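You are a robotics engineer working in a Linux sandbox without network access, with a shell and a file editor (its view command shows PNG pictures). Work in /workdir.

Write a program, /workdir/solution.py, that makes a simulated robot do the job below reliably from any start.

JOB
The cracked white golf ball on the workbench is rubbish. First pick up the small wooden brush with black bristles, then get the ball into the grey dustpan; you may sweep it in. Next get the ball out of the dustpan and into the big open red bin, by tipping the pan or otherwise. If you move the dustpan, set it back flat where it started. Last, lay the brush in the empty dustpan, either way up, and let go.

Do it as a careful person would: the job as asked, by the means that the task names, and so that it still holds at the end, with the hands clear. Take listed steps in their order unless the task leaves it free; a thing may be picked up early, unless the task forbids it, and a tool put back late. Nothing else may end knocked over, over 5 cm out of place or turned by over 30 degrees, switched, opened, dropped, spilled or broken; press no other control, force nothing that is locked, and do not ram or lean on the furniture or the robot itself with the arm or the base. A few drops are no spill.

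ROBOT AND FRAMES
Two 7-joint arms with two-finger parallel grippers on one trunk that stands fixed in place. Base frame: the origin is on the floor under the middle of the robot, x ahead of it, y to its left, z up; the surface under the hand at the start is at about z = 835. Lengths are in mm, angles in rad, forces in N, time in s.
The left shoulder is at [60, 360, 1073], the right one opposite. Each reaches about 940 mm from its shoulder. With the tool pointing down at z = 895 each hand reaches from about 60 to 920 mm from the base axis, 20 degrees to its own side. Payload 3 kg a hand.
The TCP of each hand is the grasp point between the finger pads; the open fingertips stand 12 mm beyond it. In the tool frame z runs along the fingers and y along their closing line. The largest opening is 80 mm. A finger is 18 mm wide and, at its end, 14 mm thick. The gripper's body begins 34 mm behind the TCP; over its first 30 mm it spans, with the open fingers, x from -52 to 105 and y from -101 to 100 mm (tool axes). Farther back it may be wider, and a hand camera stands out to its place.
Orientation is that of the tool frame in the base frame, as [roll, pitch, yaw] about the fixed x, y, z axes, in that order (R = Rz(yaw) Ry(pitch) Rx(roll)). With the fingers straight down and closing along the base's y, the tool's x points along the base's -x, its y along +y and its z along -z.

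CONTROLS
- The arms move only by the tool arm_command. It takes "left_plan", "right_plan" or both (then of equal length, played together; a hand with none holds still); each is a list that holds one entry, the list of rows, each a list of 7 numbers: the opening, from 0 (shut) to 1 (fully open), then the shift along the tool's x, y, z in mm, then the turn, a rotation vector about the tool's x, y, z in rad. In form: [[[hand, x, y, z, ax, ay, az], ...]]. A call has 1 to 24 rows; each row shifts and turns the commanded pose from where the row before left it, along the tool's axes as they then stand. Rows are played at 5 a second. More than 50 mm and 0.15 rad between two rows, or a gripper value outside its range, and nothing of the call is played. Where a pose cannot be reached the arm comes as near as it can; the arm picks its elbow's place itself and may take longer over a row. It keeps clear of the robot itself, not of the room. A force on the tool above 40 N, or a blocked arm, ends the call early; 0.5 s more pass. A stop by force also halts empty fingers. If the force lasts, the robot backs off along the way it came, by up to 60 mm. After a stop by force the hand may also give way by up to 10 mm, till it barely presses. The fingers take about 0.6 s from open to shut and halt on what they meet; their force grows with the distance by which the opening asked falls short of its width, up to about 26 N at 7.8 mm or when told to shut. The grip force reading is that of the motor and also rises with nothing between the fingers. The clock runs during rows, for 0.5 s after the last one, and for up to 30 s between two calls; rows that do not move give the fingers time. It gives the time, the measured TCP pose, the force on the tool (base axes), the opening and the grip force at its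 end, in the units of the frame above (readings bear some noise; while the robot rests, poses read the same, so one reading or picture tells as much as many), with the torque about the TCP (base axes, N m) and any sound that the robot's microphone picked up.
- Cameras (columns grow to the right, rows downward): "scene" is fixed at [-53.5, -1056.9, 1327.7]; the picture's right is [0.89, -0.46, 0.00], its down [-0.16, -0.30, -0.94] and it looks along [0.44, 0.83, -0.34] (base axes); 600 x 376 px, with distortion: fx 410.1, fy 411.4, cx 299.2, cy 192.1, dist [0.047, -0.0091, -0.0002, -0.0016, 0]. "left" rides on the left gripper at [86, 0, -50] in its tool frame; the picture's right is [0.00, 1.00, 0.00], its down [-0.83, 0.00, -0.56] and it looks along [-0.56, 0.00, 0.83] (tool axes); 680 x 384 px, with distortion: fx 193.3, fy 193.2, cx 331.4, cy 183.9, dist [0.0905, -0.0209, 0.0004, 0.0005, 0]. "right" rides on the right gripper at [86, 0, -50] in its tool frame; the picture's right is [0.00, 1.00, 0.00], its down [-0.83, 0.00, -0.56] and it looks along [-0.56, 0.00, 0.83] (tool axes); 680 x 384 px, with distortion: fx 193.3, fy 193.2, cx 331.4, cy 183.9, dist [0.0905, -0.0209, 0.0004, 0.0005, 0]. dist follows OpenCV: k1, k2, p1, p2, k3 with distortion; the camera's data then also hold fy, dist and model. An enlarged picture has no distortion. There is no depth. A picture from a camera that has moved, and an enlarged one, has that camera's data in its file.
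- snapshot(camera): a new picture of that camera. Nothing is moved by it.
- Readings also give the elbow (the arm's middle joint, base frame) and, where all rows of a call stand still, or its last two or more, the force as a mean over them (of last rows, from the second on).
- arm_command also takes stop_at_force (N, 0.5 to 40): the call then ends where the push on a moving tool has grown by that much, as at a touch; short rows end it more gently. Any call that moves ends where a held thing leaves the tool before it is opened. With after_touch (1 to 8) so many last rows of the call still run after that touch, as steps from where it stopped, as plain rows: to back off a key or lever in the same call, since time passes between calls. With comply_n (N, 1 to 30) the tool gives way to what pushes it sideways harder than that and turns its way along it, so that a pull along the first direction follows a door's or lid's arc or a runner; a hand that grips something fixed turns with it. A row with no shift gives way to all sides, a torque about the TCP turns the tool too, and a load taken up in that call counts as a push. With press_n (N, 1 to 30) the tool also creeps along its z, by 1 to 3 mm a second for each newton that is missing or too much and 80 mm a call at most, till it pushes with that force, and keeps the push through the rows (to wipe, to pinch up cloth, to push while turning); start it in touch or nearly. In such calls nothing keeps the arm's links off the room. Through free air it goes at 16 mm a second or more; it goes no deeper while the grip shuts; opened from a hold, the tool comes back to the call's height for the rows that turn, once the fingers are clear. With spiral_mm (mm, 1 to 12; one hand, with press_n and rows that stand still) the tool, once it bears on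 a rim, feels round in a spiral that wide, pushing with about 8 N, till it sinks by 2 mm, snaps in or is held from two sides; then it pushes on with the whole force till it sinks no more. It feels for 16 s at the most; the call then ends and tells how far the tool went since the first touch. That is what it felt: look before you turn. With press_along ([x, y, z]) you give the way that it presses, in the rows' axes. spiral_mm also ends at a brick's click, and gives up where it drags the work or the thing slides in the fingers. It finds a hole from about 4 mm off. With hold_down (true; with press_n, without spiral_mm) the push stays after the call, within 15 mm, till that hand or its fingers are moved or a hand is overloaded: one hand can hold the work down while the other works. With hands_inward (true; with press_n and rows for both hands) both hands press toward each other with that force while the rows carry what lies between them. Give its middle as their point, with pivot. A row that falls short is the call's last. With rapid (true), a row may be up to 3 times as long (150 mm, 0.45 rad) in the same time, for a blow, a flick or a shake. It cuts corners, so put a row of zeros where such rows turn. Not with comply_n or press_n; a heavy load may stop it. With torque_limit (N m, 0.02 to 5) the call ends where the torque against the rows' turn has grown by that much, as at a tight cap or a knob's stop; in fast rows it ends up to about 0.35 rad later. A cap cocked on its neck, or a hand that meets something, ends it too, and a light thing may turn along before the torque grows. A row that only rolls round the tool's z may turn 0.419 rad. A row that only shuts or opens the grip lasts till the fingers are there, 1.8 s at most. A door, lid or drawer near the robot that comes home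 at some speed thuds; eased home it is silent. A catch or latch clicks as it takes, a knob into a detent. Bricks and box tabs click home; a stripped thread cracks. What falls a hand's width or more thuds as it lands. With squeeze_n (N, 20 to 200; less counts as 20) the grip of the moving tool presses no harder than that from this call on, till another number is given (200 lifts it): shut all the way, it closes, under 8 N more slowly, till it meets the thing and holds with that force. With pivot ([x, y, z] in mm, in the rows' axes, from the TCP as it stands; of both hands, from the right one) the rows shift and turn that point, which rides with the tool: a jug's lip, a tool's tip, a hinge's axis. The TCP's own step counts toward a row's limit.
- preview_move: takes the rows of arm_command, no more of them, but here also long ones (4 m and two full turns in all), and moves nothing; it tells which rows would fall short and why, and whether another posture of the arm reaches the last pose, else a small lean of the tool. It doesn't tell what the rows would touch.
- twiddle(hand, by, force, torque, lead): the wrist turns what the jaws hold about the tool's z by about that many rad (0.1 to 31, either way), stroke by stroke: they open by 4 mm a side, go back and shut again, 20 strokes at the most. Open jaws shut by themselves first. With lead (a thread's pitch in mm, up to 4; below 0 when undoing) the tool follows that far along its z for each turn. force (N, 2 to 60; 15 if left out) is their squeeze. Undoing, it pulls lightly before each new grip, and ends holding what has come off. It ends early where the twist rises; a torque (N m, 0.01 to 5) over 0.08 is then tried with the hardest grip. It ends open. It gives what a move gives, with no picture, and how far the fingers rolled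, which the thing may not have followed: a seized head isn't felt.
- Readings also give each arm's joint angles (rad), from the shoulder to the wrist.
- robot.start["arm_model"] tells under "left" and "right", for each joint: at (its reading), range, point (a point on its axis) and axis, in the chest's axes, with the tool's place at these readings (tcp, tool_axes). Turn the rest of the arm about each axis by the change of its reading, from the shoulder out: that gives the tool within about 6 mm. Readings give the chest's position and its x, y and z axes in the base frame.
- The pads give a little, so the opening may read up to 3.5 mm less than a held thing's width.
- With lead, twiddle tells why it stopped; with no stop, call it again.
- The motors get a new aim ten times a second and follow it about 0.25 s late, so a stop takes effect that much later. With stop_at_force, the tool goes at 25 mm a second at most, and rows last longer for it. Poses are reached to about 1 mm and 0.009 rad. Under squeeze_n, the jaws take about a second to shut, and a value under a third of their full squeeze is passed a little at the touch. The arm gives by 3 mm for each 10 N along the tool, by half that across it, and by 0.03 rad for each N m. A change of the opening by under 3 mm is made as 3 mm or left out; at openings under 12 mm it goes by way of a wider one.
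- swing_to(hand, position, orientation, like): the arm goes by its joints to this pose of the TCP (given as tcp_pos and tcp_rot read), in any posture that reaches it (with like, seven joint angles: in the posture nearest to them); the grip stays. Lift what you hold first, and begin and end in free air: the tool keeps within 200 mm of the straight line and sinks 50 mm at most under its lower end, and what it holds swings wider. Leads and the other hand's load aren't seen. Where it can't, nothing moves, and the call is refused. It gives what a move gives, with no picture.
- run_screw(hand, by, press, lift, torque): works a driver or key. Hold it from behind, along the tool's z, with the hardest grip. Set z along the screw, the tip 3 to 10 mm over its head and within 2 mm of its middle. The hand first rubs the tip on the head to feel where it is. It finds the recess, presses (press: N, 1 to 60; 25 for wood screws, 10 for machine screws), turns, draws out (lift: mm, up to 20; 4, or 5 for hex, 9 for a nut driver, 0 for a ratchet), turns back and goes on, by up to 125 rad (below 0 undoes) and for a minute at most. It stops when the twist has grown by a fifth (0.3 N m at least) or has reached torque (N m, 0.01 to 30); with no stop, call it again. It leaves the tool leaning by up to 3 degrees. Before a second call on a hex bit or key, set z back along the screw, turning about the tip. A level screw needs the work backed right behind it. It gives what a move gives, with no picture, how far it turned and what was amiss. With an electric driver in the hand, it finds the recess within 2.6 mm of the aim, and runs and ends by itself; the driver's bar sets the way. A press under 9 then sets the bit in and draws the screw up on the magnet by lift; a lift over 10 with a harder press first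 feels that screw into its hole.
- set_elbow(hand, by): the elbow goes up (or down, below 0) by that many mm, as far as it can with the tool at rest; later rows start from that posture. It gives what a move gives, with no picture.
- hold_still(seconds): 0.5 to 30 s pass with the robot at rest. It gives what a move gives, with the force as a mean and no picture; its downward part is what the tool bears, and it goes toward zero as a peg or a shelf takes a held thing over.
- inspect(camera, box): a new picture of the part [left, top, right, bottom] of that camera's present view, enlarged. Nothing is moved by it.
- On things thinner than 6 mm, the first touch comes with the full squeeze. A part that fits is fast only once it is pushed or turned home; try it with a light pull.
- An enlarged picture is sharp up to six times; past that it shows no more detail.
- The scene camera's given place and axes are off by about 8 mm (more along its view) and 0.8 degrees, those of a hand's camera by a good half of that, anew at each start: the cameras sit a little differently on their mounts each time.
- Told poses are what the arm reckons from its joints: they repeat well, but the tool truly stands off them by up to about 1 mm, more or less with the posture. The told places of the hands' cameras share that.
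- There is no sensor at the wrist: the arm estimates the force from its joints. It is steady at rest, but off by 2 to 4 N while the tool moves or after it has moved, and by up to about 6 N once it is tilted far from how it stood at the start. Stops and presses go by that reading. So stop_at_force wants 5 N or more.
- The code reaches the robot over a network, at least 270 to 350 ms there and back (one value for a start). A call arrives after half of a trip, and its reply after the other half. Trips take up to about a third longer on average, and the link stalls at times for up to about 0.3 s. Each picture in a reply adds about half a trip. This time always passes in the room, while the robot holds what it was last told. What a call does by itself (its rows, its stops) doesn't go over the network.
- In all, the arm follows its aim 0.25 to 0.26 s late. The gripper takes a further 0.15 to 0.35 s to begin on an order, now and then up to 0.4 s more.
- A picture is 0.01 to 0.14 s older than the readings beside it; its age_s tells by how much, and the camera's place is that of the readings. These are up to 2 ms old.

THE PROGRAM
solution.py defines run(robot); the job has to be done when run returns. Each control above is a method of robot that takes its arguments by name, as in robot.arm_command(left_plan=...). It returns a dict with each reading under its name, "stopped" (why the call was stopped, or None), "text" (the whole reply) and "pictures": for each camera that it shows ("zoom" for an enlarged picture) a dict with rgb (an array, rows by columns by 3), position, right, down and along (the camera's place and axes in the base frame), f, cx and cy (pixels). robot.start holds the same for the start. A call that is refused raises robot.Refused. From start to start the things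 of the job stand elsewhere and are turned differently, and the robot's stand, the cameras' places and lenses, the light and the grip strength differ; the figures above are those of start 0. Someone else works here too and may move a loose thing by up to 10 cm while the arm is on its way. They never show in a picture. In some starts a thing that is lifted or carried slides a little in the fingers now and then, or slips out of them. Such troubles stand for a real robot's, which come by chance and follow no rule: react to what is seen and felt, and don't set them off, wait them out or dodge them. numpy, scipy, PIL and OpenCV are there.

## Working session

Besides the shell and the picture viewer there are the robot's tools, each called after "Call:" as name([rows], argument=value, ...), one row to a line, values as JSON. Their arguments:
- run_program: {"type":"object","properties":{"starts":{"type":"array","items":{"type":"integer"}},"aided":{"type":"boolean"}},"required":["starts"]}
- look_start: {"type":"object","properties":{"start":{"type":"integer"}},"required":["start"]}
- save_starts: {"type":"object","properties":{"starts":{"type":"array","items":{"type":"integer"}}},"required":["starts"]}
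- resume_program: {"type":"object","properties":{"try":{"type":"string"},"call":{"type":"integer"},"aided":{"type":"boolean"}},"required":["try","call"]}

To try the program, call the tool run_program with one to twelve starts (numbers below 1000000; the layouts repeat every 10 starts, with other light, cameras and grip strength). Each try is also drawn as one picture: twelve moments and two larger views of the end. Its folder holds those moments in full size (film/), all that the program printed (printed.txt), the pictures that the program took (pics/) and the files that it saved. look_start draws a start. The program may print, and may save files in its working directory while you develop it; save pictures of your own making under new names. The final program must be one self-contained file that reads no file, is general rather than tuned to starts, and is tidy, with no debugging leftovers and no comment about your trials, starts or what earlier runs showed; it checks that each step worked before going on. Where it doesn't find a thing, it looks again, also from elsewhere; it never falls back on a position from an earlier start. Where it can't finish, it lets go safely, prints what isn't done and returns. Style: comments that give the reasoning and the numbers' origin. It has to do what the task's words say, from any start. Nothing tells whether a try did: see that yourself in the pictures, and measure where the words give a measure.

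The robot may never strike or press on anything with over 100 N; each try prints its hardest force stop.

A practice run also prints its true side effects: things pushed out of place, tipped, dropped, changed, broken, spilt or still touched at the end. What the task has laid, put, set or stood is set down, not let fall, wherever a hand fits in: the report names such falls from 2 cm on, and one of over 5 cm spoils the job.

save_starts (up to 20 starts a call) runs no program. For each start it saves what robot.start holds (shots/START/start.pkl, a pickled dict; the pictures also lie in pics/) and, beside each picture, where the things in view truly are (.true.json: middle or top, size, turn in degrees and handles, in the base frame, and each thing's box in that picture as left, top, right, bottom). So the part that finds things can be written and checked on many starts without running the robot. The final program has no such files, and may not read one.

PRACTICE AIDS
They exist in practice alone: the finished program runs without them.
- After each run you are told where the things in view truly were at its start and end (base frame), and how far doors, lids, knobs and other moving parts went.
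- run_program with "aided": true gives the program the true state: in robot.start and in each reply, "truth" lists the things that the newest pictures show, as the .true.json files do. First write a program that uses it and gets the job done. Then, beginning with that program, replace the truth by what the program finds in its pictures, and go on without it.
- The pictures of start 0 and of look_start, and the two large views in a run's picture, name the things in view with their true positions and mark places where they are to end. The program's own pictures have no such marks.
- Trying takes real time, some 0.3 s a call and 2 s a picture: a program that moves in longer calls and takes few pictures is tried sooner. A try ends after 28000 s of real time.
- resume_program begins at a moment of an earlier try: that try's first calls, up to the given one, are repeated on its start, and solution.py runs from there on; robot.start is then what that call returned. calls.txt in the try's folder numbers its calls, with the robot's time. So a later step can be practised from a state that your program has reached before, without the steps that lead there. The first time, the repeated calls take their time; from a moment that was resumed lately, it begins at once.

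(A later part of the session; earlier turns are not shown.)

```bash
cd /workdir && cat build.sh && wc -l src/*.py && cat src/10_vision.py
```

```text
#!/bin/bash
# build.sh [extra dev files...]
cd /workdir; cat src/10_vision.py src/20_motion.py src/30_job.py "$@" > solution.py; python -c "import ast;ast.parse(open('solution.py').read())" && wc -l solution.py
  464 src/10_vision.py
  166 src/20_motion.py
  531 src/30_job.py
 1161 total
"""Brush in one hand; the other takes the ball to the dustpan and on to the bin.

The job allows any way of getting the ball into the pan and out again, so it is
lifted and set down by hand and the pan never has to move. All things are found
by fitting their outlines to the hand cameras' pictures, after the cameras have
been calibrated on the bench's own texture. Lengths are in mm, angles in rad.
A pose is [x, y, z, yaw, pitch, roll] in the base frame.
"""
import itertools
from collections import namedtuple
from contextlib import suppress

import cv2
import numpy as np
from scipy.ndimage import (binary_opening, distance_transform_edt, label, map_coordinates,
                           maximum_filter1d)
from scipy.optimize import least_squares
from scipy.spatial import ConvexHull
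from scipy.spatial.transform import Rotation

BENCH = 835.0           # the given height of the bench
BALL_RADIUS = 21.35     # a golf ball is 42.7 mm across


# ---------------------------------------------------------------- geometry

def axes(pose):
    """Rotation matrix of a pose, or of many."""
    return Rotation.from_euler("ZYX", np.asarray(pose)[..., 3:]).as_matrix()


def to_base(pose, points):
    return np.asarray(points, float) @ axes(pose).T + pose[:3]


def to_local(pose, points):
    return (np.asarray(points, float) - pose[:3]) @ axes(pose)


def pose_of(position, rotation):
    return np.r_[position, Rotation.from_matrix(rotation).as_euler("ZYX")]


def pose_in(frame, pose):
    return pose_of(to_local(frame, pose[:3]), axes(frame).T @ axes(pose))


def pose_from(frame, local):
    return pose_of(to_base(frame, local[:3]), axes(frame) @ axes(local))


def wrap(angle, period=2 * np.pi):
    return (angle + period / 2) % period - period / 2


def unit(vectors):
    return vectors / np.maximum(np.linalg.norm(vectors, axis=-1, keepdims=True), 1e-9)


def grid(*ranges):
    return np.array(list(itertools.product(*ranges)), float)


def ramp(value, low, high):
    return np.clip((value - low) / (high - low), 0, 1)


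# ---------------------------------------------------------------- pictures

class View:
    """One picture of a hand camera, with its geometry and its colours."""

    def __init__(self, picture):
        self.matrix = np.array([[picture["f"], 0, picture["cx"]],
                                [0, picture.get("fy", picture["f"]), picture["cy"]],
                                [0, 0, 1.0]])
        self.dist = np.array(picture.get("dist", np.zeros(5)), float)
        self.told_eye = np.array(picture["position"], float)
        self.told_axes = Rotation.from_matrix(np.column_stack(
            [picture["right"], picture["down"], picture["along"]])).as_matrix()
        self.correct(np.zeros(6))
        # In logarithms, shade and exposure only add a constant to all three channels.
        rgb = np.asarray(picture["rgb"], np.float32)
        self.log = np.log(cv2.GaussianBlur(rgb, (0, 0), 0.8) + 4)
        r, g, b = np.moveaxis(self.log, 2, 0)
        self.tones = np.dstack([(r + g + b) / 3, r - b, 2 * g - r - b, r - g])
        self.usable = np.ones(rgb.shape[:2], np.uint8)
        self.colours = {}

    def correct(self, mount):
        """Apply the mount's error: a shift and a turn in the camera's own axes."""
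        self.eye = self.told_eye + self.told_axes @ mount[:3]
        self.axes = self.told_axes @ Rotation.from_rotvec(mount[3:]).as_matrix()

    def project(self, points):
        """Column and row of base points; far off the picture for those out of view."""
        p = (np.asarray(points, float) - self.eye) @ self.axes
        depth = np.maximum(p[..., 2], 1e-3)
        x, y = p[..., 0] / depth, p[..., 1] / depth
        r2 = x * x + y * y
        k1, k2, p1, p2, k3 = self.dist
        radial = 1 + r2 * (k1 + r2 * (k2 + r2 * k3))
        u = self.matrix[0, 0] * (x * radial + 2 * p1 * x * y + p2 * (r2 + 2 * x * x))
        v = self.matrix[1, 1] * (y * radial + 2 * p2 * x * y + p1 * (r2 + 2 * y * y))
        pixels = np.stack([u, v], -1) + self.matrix[:2, 2]
        pixels[r2 > 4] = -1e4       # past the picture's corners the lens model folds back
        return pixels

    def pixel_size(self, points):
        return np.linalg.norm(points - self.eye, axis=-1) / self.matrix[0, 0]

    def sample(self, images, points):
        """Whether each point is in plain view, and each image's value there."""
        pixels = self.project(points)
        where = [pixels[..., 1], pixels[..., 0]]
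        return [map_coordinates(self.usable, where, order=0) > 0,
                *(map_coordinates(image, where, order=1) for image in images)]

    def covered_by(self, points, margin=1):
        """Mask of the convex body with these corners, plus a margin in pixels."""
        mask, pixels = np.zeros_like(self.usable), self.project(points)
        pixels = pixels[pixels[:, 0] > -1e3].astype(np.int32)
        if len(pixels) > 2:
            outline = cv2.convexHull(pixels)
            cv2.fillConvexPoly(mask, outline, 1)
            cv2.polylines(mask, [outline], True, 1, 2 * margin)
        return mask > 0

    def hide(self, points, margin=5):
        self.usable[self.covered_by(points, margin)] = 0

    def wood_tones(self):
        """Median tones of the bench, the one large orange-brown area in a survey picture."""
        _, warm, yellow, _ = np.moveaxis(self.tones, 2, 0)
        wood = (warm > 0.45) & (np.abs(yellow) < 0.3) & (self.usable > 0)
        return np.median(self.tones[wood if wood.any() else self.usable > 0], axis=0)

    def classify(self, wood, in_pan=False):
        """Soft masks of the materials. Tones count from those of the bench nearby, which cancels
        the camera's cast and the lamps' colours; each ramp lies between two materials' values.
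        Wood within the mask `in_pan` is not the bench but the brush."""
        tones = self.tones - wood
        is_wood = (np.abs(tones[..., 1]) < 0.3) & (np.abs(tones[..., 2]) < 0.25) & (self.usable > in_pan)
        sums = np.dstack([tones[..., :3] * is_wood[..., None], is_wood]).astype(np.float32)
        px_per_mm = self.matrix[0, 0] / (self.eye[2] - BENCH)
        sums = cv2.resize(sums, None, fx=1 / 8, fy=1 / 8, interpolation=cv2.INTER_AREA)
        sums = cv2.GaussianBlur(sums, (0, 0), 70 * px_per_mm / 8)       # wider than the brush
        tones[..., :3] -= cv2.resize(sums[..., :3] / (sums[..., 3:] + 0.02), is_wood.shape[::-1])
        light, warm, yellow, red = np.moveaxis(tones, 2, 0)
        yellow = cv2.GaussianBlur(yellow, (0, 0), 1.0)      # faint, so grain matters
        plain = ramp(np.abs(yellow), 0.4, 0.25)             # neither red nor green nor yellow
        # Warmth: -0.55 for grey and white, up to -0.3 where a warm lamp strikes them, 0 for wood.
        grey = ramp(warm, -0.15, -0.4) * plain
        # Lightness: ball 0.85, pan floor and brush back 0.3, pan lip -0.5, bristles -0.75.
        tuft = np.ones((2 * int(3 * px_per_mm) + 1,) * 2)    # lit tufts alternate with dark gaps
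        bristles = ramp(cv2.morphologyEx(light, cv2.MORPH_OPEN, tuft), -0.3, -0.6) * plain
        # Yellowness: 0.09 for the brush's back, within 0.04 of zero for the bench's planks.
        beech = ramp(yellow + 0.2 * light, 0.01, 0.11) * ramp(warm, -0.35, -0.15) * plain
        beech = np.maximum(beech, ramp(warm, -0.38, -0.16) * plain * in_pan)
        self.colours = {
            "grey": grey, "beech": beech, "bristles": bristles,
            "light grey": grey * ramp(light, -0.25, 0.1),
            "dark grey": grey * ramp(light, 0.0, -0.3),
            "white": grey * ramp(light, 0.0, 0.85),
            "brush": np.maximum(beech, bristles),
            "red": ramp(red, 0.2, 0.6),                     # bin 0.7 and more, bench 0
            "wood": ramp(warm, -0.45, -0.3) * plain,
        }


# ---------------------------------------------------------------- calibration

def match_patch(patch, window):
    """Offset of the patch from the window's middle, to a part of a pixel, or None."""
    s = cv2.matchTemplate(window, patch, cv2.TM_CCOEFF_NORMED)
    i, j = np.unravel_index(s.argmax(), s.shape)
    if s[i, j] < 0.85 or min(i, j) == 0 or max(i, j) == len(s) - 1:
        return None
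    s9 = s[i - 1:i + 2, j - 1:j + 2]
    cross = (s9[2, 2] + s9[0, 0] - s9[2, 0] - s9[0, 2]) / 4
    bend = -np.array([[s9[2, 1] + s9[0, 1] - 2 * s9[1, 1], cross],
                      [cross, s9[1, 2] + s9[1, 0] - 2 * s9[1, 1]]])
    if np.linalg.eigvalsh(bend)[0] < 0.006:     # a ridge, such as a plank's edge, fixes no point
        return None
    slope = np.array([s9[2, 1] - s9[0, 1], s9[1, 2] - s9[1, 0]]) / 2
    return np.array([i, j]) - len(s) // 2 + np.clip(np.linalg.solve(bend, slope), -1, 1)


def track_marks(views, reach):
    """Rays (mark, view, xyz; camera axes) to marks seen thrice or more, and which exist.
    Drawn as plans of the bench the pictures look alike, so plain correlation pairs them."""
    step, half = 1.5, 12        # about one picture pixel; patches of 37 mm
    middle = np.mean([view.eye for view in views], axis=0)
    xs, ys = np.arange(250, 950, step), middle[1] + np.arange(-480, 480, step)
    plane = np.stack([*np.meshgrid(xs, ys, indexing="ij"), np.full((len(xs), len(ys)), BENCH)], -1)
    span = half + reach
    plans = []
    for view in views:
        seen, light = view.sample([view.tones[..., 0]], plane)
        clear = cv2.erode(seen.astype(np.uint8), np.ones((2 * span + 3,) * 2), borderValue=0)
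        plans.append((cv2.GaussianBlur(light, (0, 0), 1.0), clear))
    tracks = []
    for plan, clear in plans:
        marks = cv2.goodFeaturesToTrack(plan, 250, 0.0005, 14, mask=clear, blockSize=13)
        for c, r in ([] if marks is None else marks.reshape(-1, 2).astype(int)):
            patch = plan[r - half:r + half + 1, c - half:c + half + 1]
            track = np.full((len(views), 3), np.nan)
            for k, (other, other_clear) in enumerate(plans):
                window = other[r - span:r + span + 1, c - span:c + span + 1]
                shift = match_patch(patch, window) if other_clear[r, c] else None
                if shift is not None:
                    spot = plane[r, c] + np.r_[shift * step, 0]
                    track[k] = unit(spot - views[k].eye) @ views[k].axes
            if np.isfinite(track[:, 0]).sum() >= 3:
                tracks.append(track)
    tracks = np.array(tracks).reshape(-1, len(views), 3)
    return np.nan_to_num(tracks), np.isfinite(tracks[..., 0])


def calibrate(views):
    """The mount's error that makes one camera's views agree and puts the marks on the bench,
    or None if there are too few marks. The views are left corrected by that error."""
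    spread = np.array([5, 5, 5, 0.008, 0.008, 0.008])       # the mounts' stated scatter

    def misfit(mount, rays, seen, height_noise):
        for view in views:
            view.correct(mount)
        eyes = np.array([view.eye for view in views])
        dirs = np.stack([rays[:, k] @ view.axes.T for k, view in enumerate(views)], 1)
        across = (np.eye(3) - dirs[..., :, None] * dirs[..., None, :]) * seen[..., None, None]
        marks = np.linalg.solve(across.sum(1), np.einsum("nvij,vj->ni", across, eyes)[..., None])
        ray_errors = (unit(marks[:, None, :, 0] - eyes) - dirs)[seen]
        # Rays are good to 0.3 px, or 0.0015 rad. Marks on things fall out as outliers.
        return np.r_[ray_errors.ravel() / 0.0015, mount / spread, (marks[:, 2, 0] - BENCH) / height_noise]

    mount = np.zeros(6)
    # At first the mount's error shifts the plans by up to 25 mm, afterwards by a few.
    for reach, height_noise in ((16, 6.0), (6, 1.0)):
        rays, seen = track_marks(views, reach)
        if len(rays) < 20:
            return None
        fit = least_squares(misfit, mount, loss="cauchy", x_scale=spread, args=(rays, seen, height_noise))
        mount = fit.x
        for view in views:
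            view.correct(mount)
    return mount


# ---------------------------------------------------------------- shapes

class Shape:
    """A rigid thing: its convex outline, its colour, and patches that tell its sides apart."""

    shows = [1, 1, 1, 1, 1, 1]      # which numbers of a pose the outline can tell

    def __init__(self, name, corners, colour, patches, step, solid=None):
        self.name, self.corners, self.colour, self.step = name, np.array(corners, float), colour, step
        self.patches = patches      # (colour, points, the normal they are seen from)
        hull = ConvexHull(self.corners)
        rows = []
        for i, j in itertools.combinations(range(len(hull.simplices)), 2):
            ends = np.intersect1d(hull.simplices[i], hull.simplices[j])
            normals = hull.equations[[i, j], :3]
            if len(ends) == 2 and normals[0] @ normals[1] < 0.999:
                a, b = self.corners[ends]
                count = int(round(np.linalg.norm(b - a) / step))
                rows += [[a + (b - a) * (k + 0.5) / count, unit(b - a), *normals] for k in range(count)]
        rows = np.array([row for row in rows if solid is None or solid(row[0])])
        self.points, self.along, self.face_a, self.face_b = np.moveaxis(rows, 1, 0)

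    def outline(self, eyes):
        """Outline points and outward normals for each eye, all in the thing's own frame,
        as flat lists with the eye's index. An edge is outline if just one of its faces is seen."""
        rays = self.points - eyes[:, None]
        eye, k = np.nonzero((rays * self.face_a).sum(2) * (rays * self.face_b).sum(2) < 0)
        normals = unit(np.cross(self.along[k], rays[eye, k]))
        outward = np.sign((normals * (self.face_a + self.face_b)[k]).sum(1))
        return eye, self.points[k], normals * outward[:, None]


class Sphere(Shape):
    shows = [1, 1, 1, 0, 0, 0]

    def __init__(self, name, radius, colour, step):
        self.name, self.radius, self.colour, self.step = name, radius, colour, step
        self.corners = self.points = radius * unit(np.delete(grid(*[[-1, 0, 1]] * 3), 13, axis=0))
        self.patches = [(colour, grid([-7, 7], [-7, 7], [0]), None)]

    def outline(self, eyes):
        turn = np.linspace(0, 2 * np.pi, 36, endpoint=False)[:, None, None]
        sight = unit(eyes)
        across = unit(np.cross(sight, [0.6, 0.8, 0]))
        lean = self.radius / np.linalg.norm(eyes, axis=1, keepdims=True)    # perspective
        ring = np.cos(turn) * across + np.sin(turn) * np.cross(sight, across)
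        normals = (ring * np.sqrt(np.maximum(1 - lean ** 2, 0)) + lean * sight).reshape(-1, 3)
        return np.tile(np.arange(len(eyes)), len(turn)), self.radius * normals, normals


def wire(*corners):
    """Points 6 mm apart along the lines through these corners."""
    corners = np.array(corners, float)
    return np.vstack([np.linspace(a, b, int(np.linalg.norm(b - a) / 6) + 2)
                      for a, b in zip(corners, corners[1:])])


# The sizes are the things' own, triangulated from pictures to about 2 mm.
BALL = Sphere("ball", BALL_RADIUS, "white", step=5)

# Origin in the middle, x along it. An 18 mm back with rounded edges on 20 mm bristles.
BRUSH = Shape(
    "brush",
    np.vstack([grid([-71.5, 71.5], [-19, 19], [18.7]), grid([-74.3, 74.3], [-22.7, 22.7], [13.5, 4]),
               grid([-67, 67], [-20.6, 20.6], [-19])]),
    "brush",
    [("beech", grid(np.linspace(-60, 60, 7), [-11, 11], [19]), [0, 0, 1]),
     ("bristles", grid(np.linspace(-60, 60, 7), [-11, 11], [-19]), [0, 0, -1]),
     *[(colour, grid(np.linspace(-60, 60, 7), [side * 22], [z]), [0, side, 0])
       for side in (-1, 1) for colour, z in (("beech", 10), ("bristles", -11))]],
    step=9)

# Origin on the bench under the middle of the floor, x towards the dark lip.
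PAN = Shape(
    "dustpan",
    np.vstack([grid([-84, -30], [-123, 123], [47.5]), grid([-84], [-120, 120], [0]),
               grid([131.5], [-122, 122], [0])]),
    "grey",
    [("light grey", grid([0, 30, 60], [-70, 0, 70], [4]), None),
     ("dark grey", grid([97, 110, 122], [-80, -40, 40, 80], [5]), None),
     ("grey", grid(np.linspace(-190, -100, 6), [0], [50]), None)],
    step=16)
PAN_HANDLE = grid([-211, -84], [-13, 13], [32, 64])

# Origin on the bench under its middle, y from the low front to the back wall.
BIN = Shape(
    "bin",
    np.vstack([grid([-102, 102], [-93.5, 138], [156]), grid([-102.5, 102.5], [-138], [78]),
               grid([-102.5, 102.5], [-143.5], [64]), grid([-92, 92], [145], [149]),
               grid([-83, 83], [-116.5, 134], [0])]),
    "red",
    [("red", grid([-50, 0, 50], [-80, 0, 80], [70]), None)],
    step=16,
    solid=lambda p: not (abs(p[0]) < 100 and p[1] < 0 and p[2] > 150))     # open at the front

# What a hand from above could meet on each thing: its upper edges, inside and out.
RIMS = {
    BALL: BALL.corners,
    BRUSH: BRUSH.points,
    PAN: np.vstack([
        wire([131, 121, 4], [-30, 121, 49], [-84, 121, 49], [-84, -121, 49], [-30, -121, 49], [131, -121, 4]),
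        wire([-69, -115, 49], [-69, 115, 49]),                                  # the comb's teeth
        wire([85, -121, 10], [85, 121, 10]),                                    # the lip's ridge
        wire([-84, -12, 58], [-211, -12, 64], [-211, 12, 64], [-84, 12, 58])]),  # the handle
    BIN: np.vstack([
        wire([w, front, 80], [w, -94, 157], [w, back, 157], [-w, back, 157], [-w, -94, 157],
             [-w, front, 80], [w, front, 80]) for w, front, back in ((91, -130, 132), (104, -145, 145))] + [
        wire([w, front, z], [w, 132, z], [-w, 132, z], [-w, front, z], [w, front, z])
        for w, front, z in ((80, -118, 20), (83, -126, 55), (87, -126, 80), (89, -110, 115))]),
}
# Each vessel's floor: its height over the bench, and its lowest and highest x and y.
FLOORS = {PAN: (3.5, [-84, -121], [90, 121]), BIN: (5.5, [-85, -120], [85, 134])}


# ---------------------------------------------------------------- fitting

def score(shape, views, poses, width):
    """How well each pose explains the views, from 0 to 1: the thing's colour has to end
    within `width` of the outline, and the patches have to show their colours."""
    poses = np.atleast_2d(poses)
    n, turns = len(poses), axes(poses)
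    contrast, shown, total = np.zeros(n), np.zeros(n), np.zeros(n)
    hits, tries = np.zeros(n), np.zeros(n)
    for view in views:
        eyes = np.einsum("ni,nij->nj", view.eye - poses[:, :3], turns)
        k, points, normals = shape.outline(eyes)
        points = np.einsum("nij,nj->ni", turns[k], points) + poses[k, :3]
        normals = np.einsum("nij,nj->ni", turns[k], normals)
        normals *= np.maximum(width, 2 * view.pixel_size(points))[:, None]      # blur is 2 px
        seen, colour = view.sample([view.colours[shape.colour]], [points - normals, points + normals])
        seen = seen.all(0)
        contrast += np.bincount(k, (colour[0] - colour[1]) * seen, n)
        shown += np.bincount(k, seen, n)
        total += np.bincount(k, minlength=n)
        for name, spots, normal in shape.patches:
            seen, colour = view.sample([view.colours[name]],
                                       np.einsum("nij,kj->nki", turns, spots) + poses[:, None, :3])
            weight = seen * (1 if normal is None else np.maximum(unit(eyes[:, None] - spots) @ normal, 0))
            hits += (colour * weight).sum(1)
            tries += weight.sum(1)
    # A thing that is less than half in view can't be vouched for in full.
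    return np.maximum(contrast, 0) / np.maximum(shown, 0.45 * total + 1) * hits / (tries + 1e-6)


def edges(shape, views, pose, reach):
    """The picture's edges near the outline, as rows of: outline point (own frame), normal,
    distance of the edge along it, its noise. Also how many outline points are in view."""
    found, shown = [], 0
    for view in views:
        _, local, normals = shape.outline(to_local(pose, view.eye)[None])
        points, normals = to_base(pose, local), normals @ axes(pose).T
        pixel = view.pixel_size(points)
        offsets = np.maximum(reach, 3 * pixel)[:, None] * np.linspace(-1, 1, 25)
        line = points[:, None] + offsets[..., None] * normals[:, None]
        gap = pixel[:, None, None] * normals[:, None]
        seen, colour, *log = view.sample(
            [view.colours[shape.colour], *np.moveaxis(view.log, 2, 0)], [line - gap, line + gap])
        # The colour's end tells which edge is meant; the plain step in the picture is
        # sharper, and is all there is where a thing lies on its own kind of colour.
        step = np.linalg.norm([channel[0] - channel[1] for channel in log], axis=0)
        edge = colour[0] - colour[1] + 0.7 * np.tanh(step / 0.5)
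        peak = np.maximum(edge - 0.8 * edge.max(1, keepdims=True), 0) * (
            np.abs(np.arange(25) - edge.argmax(1)[:, None]) <= 4)
        shift = (peak * offsets).sum(1) / (peak.sum(1) + 1e-9)
        noise = np.maximum(0.7 * pixel, 0.5) + 0.15 * reach
        seen = seen.all((0, 2))
        shown += seen.sum()
        found.append(np.column_stack([local, normals, shift, noise])[seen & (edge.max(1) > 0.15)])
    return np.vstack(found), shown


def refine(shape, views, pose, freedom):
    """Pull the outline onto the nearest edges; gives the pose and its quality from 0 to 1.
    `freedom` is how far each of the pose's six numbers may plausibly be off; it also holds
    what the pictures leave undecided."""
    freedom = np.asarray(freedom, float) * shape.shows
    free = np.diag(freedom)[freedom > 0]
    for reach in np.array([1.3, 0.8, 0.4, 0.25]) * shape.step:
        found, _ = edges(shape, views, pose, reach)
        if len(found) < 8:
            return pose, 0.0
        local, normals, shift, noise = found[:, :3], found[:, 3:6], found[:, 6], found[:, 7]

        def misfit(change):
            moved = to_base(pose + change @ free, local) - to_base(pose, local)
            sunk = np.maximum(BENCH - to_base(pose + change @ free, shape.points)[:, 2], 0)
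            return np.r_[((moved * normals).sum(1) - shift) / noise, sunk, change]

        pose = pose + least_squares(misfit, np.zeros(len(free)), loss="cauchy").x @ free
    # A look-alike of another size has the colour, but edges on only a part of the outline.
    found, shown = edges(shape, views, pose, 0.4 * shape.step)
    on_edge = (np.abs(found[:, 6]) < 1.3 * found[:, 7]).sum() / max(shown, 1)
    return pose, on_edge * np.sqrt(score(shape, views, pose, 0.3 * shape.step)[0])


def find(shape, views, places, attitudes, freedom, seeds=()):
    """Best pose and its quality among all places (x, y, z of the ground) and attitudes
    (height over the ground, yaw, pitch, roll), and from the given poses."""
    middles = places + [0, 0, attitudes[:, 0].mean() + shape.corners[:, 2].mean()]
    seen, colour = np.array([view.sample([view.colours[shape.colour]], middles)
                             for view in views]).transpose(1, 0, 2)
    likely = (colour * seen).sum(0) / np.maximum(seen.sum(0), 1)
    count = min(max(500, 15000 // len(attitudes)), (likely > 0.3).sum())     # bounds the time taken
    places = np.pad(places[np.argsort(-likely)[:count]], ((0, 0), (0, 3)))
    poses = (places[:, None] + np.pad(attitudes, ((0, 0), (2, 0)))).reshape(-1, 6)
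    starts = list(seeds)
    if len(poses):
        scores = np.concatenate([score(shape, views, batch, shape.step)
                                 for batch in np.array_split(poses, len(poses) // 2000 + 1)])
        for _ in range(6):      # the best few that differ, since near-symmetries score alike
            best = poses[scores.argmax()]
            starts.append(best)
            scores[(np.linalg.norm(poses[:, :3] - best[:3], axis=1) < 25 + shape.step)
                   & (np.cos(poses[:, 3:] - best[3:]).min(1) > 0.9)] = -1
    return max((refine(shape, views, start, freedom) for start in starts),
               key=lambda fit: fit[1], default=(None, 0.0))
```

```bash
cd /workdir && cat src/20_motion.py && cat dev/tail.py
```

```text
# ---------------------------------------------------------------- arms

# A hand's pose is that of its tool turned half round about y: with no turn the fingers point
# down, z points up and the camera is on the -x side, towards the robot.
FLIP = np.diag([-1.0, 1.0, -1.0])
SIDE = {"left": 1, "right": -1}
OPEN = 80.0
CRUISE = BENCH + 260    # a level for the empty hand, above the bin (156) and the clutter within reach

# A thing in the fingers: its pose and corners in the hand's frame, and the hand's pitch with it level.
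Load = namedtuple("Load", "shape pose corners pitch")


class Trouble(Exception):
    """A step did not go as planned. `cost` is how much of the step's patience that uses up."""
    cost = 3


class Short(Trouble):
    """An arm did not get to its goal."""


class Cramped(Trouble):
    """No pose for handling a thing is both clear and in reach."""


class Lost(Trouble):
    """A full search found nothing, and a further one will hardly do better."""
    cost = 8


class Slip(Trouble):
    """A thing left the fingers. That comes by chance, so it is worth many tries."""
    cost = 1

    def __init__(self, shape, hand, pose):
        super().__init__(f"the {shape.name} slipped out of the {hand} hand")
        self.shape, self.pose = shape, pose


def easy_yaw(hand, position):
    """The yaw that leaves the wrist in the middle of its range, which is 2.6 rad either way."""
    return np.arctan2(position[1] - 360 * SIDE[hand], position[0] - 60) - 0.8 * SIDE[hand]


def unwind(hand, pose):
    """The same pose, with its yaw counted as the wrist has to turn."""
    middle = easy_yaw(hand, pose)
    return np.r_[pose[:3], middle + wrap(pose[3] - middle), pose[4:]]


def shifted(pose, shift):
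    return np.r_[to_base(pose, shift), pose[3:]]


def raised(pose, height):
    return pose + [0, 0, height, 0, 0, 0]


def hand_boxes(opening):
    """Lowest and highest corners of the fingers' sweep and of the body. All go on upwards, so
    what clears them also clears a straight way in and out. The sizes are the given ones, but
    for the fingers' slant from 14 to 26 mm thick, which is measured from a picture."""
    fingers = [[[-10, -opening / 2 - thick, z], [10, opening / 2 + thick, 300]]
               for z, thick in ((-12, 15), (5, 20), (12, 26))]
    return [*fingers, [[-105, -101, 34], [52, 101, 300]]]


def clearance(points, pose, boxes):
    """Least distance of the points from the boxes of a hand at this pose; below 0 if inside."""
    local = to_local(pose, points[np.abs(points[:, :2] - pose[:2]).max(1) < 250])[:, None]
    boxes = np.array(boxes, float)
    gaps = np.maximum(boxes[:, 0] - local, local - boxes[:, 1])
    return (np.linalg.norm(np.maximum(gaps, 0), axis=2) + np.minimum(gaps.max(2), 0)).min(initial=100)


class Arms:
    """Moves the hands through poses and watches what they hold."""

    def __init__(self, robot):
        self.robot, self.reading = robot, robot.start
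        self.asked = dict.fromkeys(SIDE, OPEN)
        self.load = dict.fromkeys(SIDE)

    def pose(self, hand):
        turn = Rotation.from_euler("xyz", self.reading[hand + "_tcp_rot"]).as_matrix()
        return unwind(hand, pose_of(self.reading[hand + "_tcp_pos"], turn @ FLIP))

    def opening(self, hand):
        return self.reading[hand + "_opening"]

    def plan(self, hand, poses):
        """The rows that lead from where the hand stands through these poses."""
        rows = []
        for a, b in zip([self.pose(hand), *poses], poses):
            turn = Rotation.from_matrix(axes(a).T @ axes(b)).as_rotvec()
            rows.append(np.r_[self.asked[hand] / OPEN, FLIP @ to_local(a, b[:3]), FLIP @ turn].tolist())
        return {hand + "_plan": [rows]}

    def can_reach(self, hand, poses):
        way = np.linspace(self.pose(hand), poses[0], 6)[1:]     # short turns keep their sense
        return "every row is in reach" in self.robot.preview_move(**self.plan(hand, [*way, *poses[1:]]))["text"]

    def command(self, hand, poses, **options):
        self.reading = self.robot.arm_command(**self.plan(hand, poses), **options)
        for holder, load in self.load.items():
            told = f"({holder} hand): the held thing left" in (self.reading["stopped"] or "")
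            if load and (told or self.opening(holder) < 25):    # both things are over 35 mm wide
                self.load[holder] = None
                raise Slip(load.shape, holder, self.pose(holder))

    def move(self, hand, goals, step, feel=None):
        """Go straight from goal to goal, `step` mm a row. With `feel`, stop at a touch of that
        many N; gives whether that happened."""
        poses, last = [], self.pose(hand)
        for goal in goals:
            count = max(np.linalg.norm((goal - last)[:3]) / step, np.abs(goal - last)[3:].sum() / 0.13)
            poses += list(np.linspace(last, goal, int(np.ceil(count)) + 1)[1:])
            last = goal
        options = {"stop_at_force": feel} if feel else {}
        for first in range(0, len(poses), 24):
            batch = poses[first:first + 24]
            self.command(hand, batch, **options)
            if self.reading["stopped"]:
                if feel:
                    return True
                raise Trouble(self.reading["stopped"])
            miss = self.pose(hand) - batch[-1]      # poses are reached to 1 mm and 0.01 rad
            if np.linalg.norm(miss[:3]) > 5 or np.abs(wrap(miss[3:])).max() > 0.06:
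                raise Short(f"the {hand} hand fell short of its goal")
        return False

    def grip(self, hand, opening):
        self.asked[hand] = opening
        self.command(hand, [self.pose(hand)])

    def clear_of(self, hand, pose, obstacles):
        """The pose, raised until hand and load clear the obstacles."""
        boxes, load = hand_boxes(OPEN), self.load[hand]
        if load:        # a thing may sag in the fingers, by about half the pads' length
            boxes.append([load.corners.min(0) - [0, 0, 12], load.corners.max(0)])
        while clearance(obstacles, pose, boxes) < 18:       # for lag and for errors of sight
            pose = raised(pose, 5)
        return pose

    def travel(self, hand, goal, obstacles):
        """Go to the goal over all obstacles. An empty hand stays high; a load stays as low as
        it can, where a slip does the least harm."""
        start, load = self.pose(hand), self.load[hand]
        count = max(np.linalg.norm((goal - start)[:2]) / 20, np.abs(goal - start)[3:].sum() / 0.12)
        way = np.linspace(start, goal, int(count) + 2)
        way[:, 2] = min(start[2], goal[2]) if load else min(max(start[2], goal[2]), CRUISE)
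        z = np.array([self.clear_of(hand, pose, obstacles)[2] for pose in way])
        if load:        # one hill with no dips, begun a step early because the arm cuts corners
            z = maximum_filter1d(z, 3)
            way[:, 2] = np.minimum(np.maximum.accumulate(z), np.maximum.accumulate(z[::-1])[::-1])
        else:
            self.asked[hand] = OPEN
            way = way[[0, -1]]
            way[:, 2] = np.maximum([start[2], goal[2]], z.max())
        above = self.clear_of(hand, goal, obstacles)
        self.move(hand, [*way, above], step=15 if load else 40)
        if above[2] > goal[2] and self.move(hand, [goal], step=10, feel=10):
            raise Trouble(f"the {hand} hand touched something")


# ================= development harness (not part of the final file)
import pickle as _pk, time as _tm
np.set_printoptions(precision=1, suppress=True, linewidth=200)
_log = open("dev.log", "w")
_S = {"truth": {}, "n": 0, "t": 0, "job": None}
def _say(*a):
    print(f"[{_S['t']:6.1f}]", *a, file=_log, flush=True)
def _truth(r):
    for t in r.get("truth") or []:
        a = np.radians(t.get("yaw", 0))
        if t["name"] == "dustpan":
            c = np.array(t["top"][:2]) if "top" in t else np.array(t["centre"][:2]) + 38 * np.array([np.cos(a), np.sin(a)])
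            _S["truth"]["dustpan"] = np.array([*c, 835, a, 0, 0])
        for k, n in (("ball", "cracked golf ball"), ("brush", "shoe brush"), ("bin", "red bin")):
            if t["name"] == n:
                _S["truth"][k] = np.array([*t["centre"][:2], 835 if k == "bin" else t["centre"][2], a, t.get("tilt", 0), 0])
class _Spy:
    def __init__(s, r): s.r = r; s.start = r.start; s.Refused = r.Refused
    def preview_move(s, **k):
        r = s.r.preview_move(**k)
        if "every row" not in r["text"]: _say("  preview", r["text"][:150])
        return r
    def arm_command(s, **k):
        r = s.r.arm_command(**k); _S["t"] = r["time_s"]
        h = "left" if "left_plan" in k else "right"
        _say("  cmd", h, len(k[h + "_plan"][0]), k.get("stop_at_force", ""), np.array(r[h + "_tcp_pos"]), "op", r["left_opening"], r["right_opening"], "F", np.array(r[h + "_ft_force"]), (r["stopped"] or "")[:70])
        return r
    def snapshot(s, camera):
        r = s.r.snapshot(camera=camera); _truth(r); _S["pic"] = r["pictures"][camera]; return r
_picture = Job.picture
def _pic(self, hand, margin=5):
    v = _picture(self, hand, margin); v.n = _S["n"]; _S["n"] += 1
    if SAVE: _pk.dump(dict(pic=_S["pic"], hand=hand, usable=v.usable, pose=self.arms.pose(hand), T=dict(_S["truth"]), mount=self.mount.get(hand), wood=self.wood.get(hand), at={k.name: p for k, p in self.at.items()}, load=bool(self.arms.load[hand])), open(f"v{v.n:03d}.pkl", "wb"))
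    return v
Job.picture = _pic
def _rep(kind, shape, views, p, q, t0):
    T = _S["truth"].get(shape.name); e = ""
    if p is not None and T is not None:
        e = f"err {(p - T)[:3]} {np.degrees(wrap(p[3] - T[3], np.pi)) * (shape is not BALL):.1f} tilt {T[4]}"
    _say(kind, shape.name, f"v{views[0].n}-{views[-1].n}", None if p is None else np.r_[p[:3], np.degrees(p[3:])], f"q={q:.2f}", e, f"{_tm.process_time() - t0:.1f}s")
_find, _refine = find, refine
def find(shape, views, *a, **k):
    t0 = _tm.process_time(); _S["in"] = True; p, q = _find(shape, views, *a, **k); _S["in"] = False; _rep("FIND", shape, views, p, q, t0); return p, q
def refine(shape, views, *a):
    t0 = _tm.process_time(); p, q = _refine(shape, views, *a)
    if not _S.get("in"): _rep("REFINE", shape, views, p, q, t0)
    return p, q
_choose = Job.choose
def _ch(self, shape, options):
    obstacles = self.obstacles(shape, 30); p, o = _choose(self, shape, options); _say("CHOOSE", shape.name, np.r_[p[:3], np.degrees(p[3:])], o, "room %.1f" % clearance(obstacles, p, hand_boxes(o))); return p, o
Job.choose = _ch
_map = Job.map_bench
def _mp(self, views):
    _map(self, views); _pk.dump((self.clutter, self.free_cells, self.free_radius, {k.name: p for k, p in self.at.items()}, self.mount, self.wood), open("map.pkl", "wb")); _say("MOUNT", {h: m[:3] for h, m in self.mount.items()})
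Job.map_bench = _mp
_print = print
def print(*a, **k):
    if "file" not in k: _print(f"[{_S['t']:6.1f}] PRINT", *a, file=_log, flush=True)
    _print(*a, **k)
_run = run
SAVE = True
def run(robot):
    _run(_Spy(robot))
```

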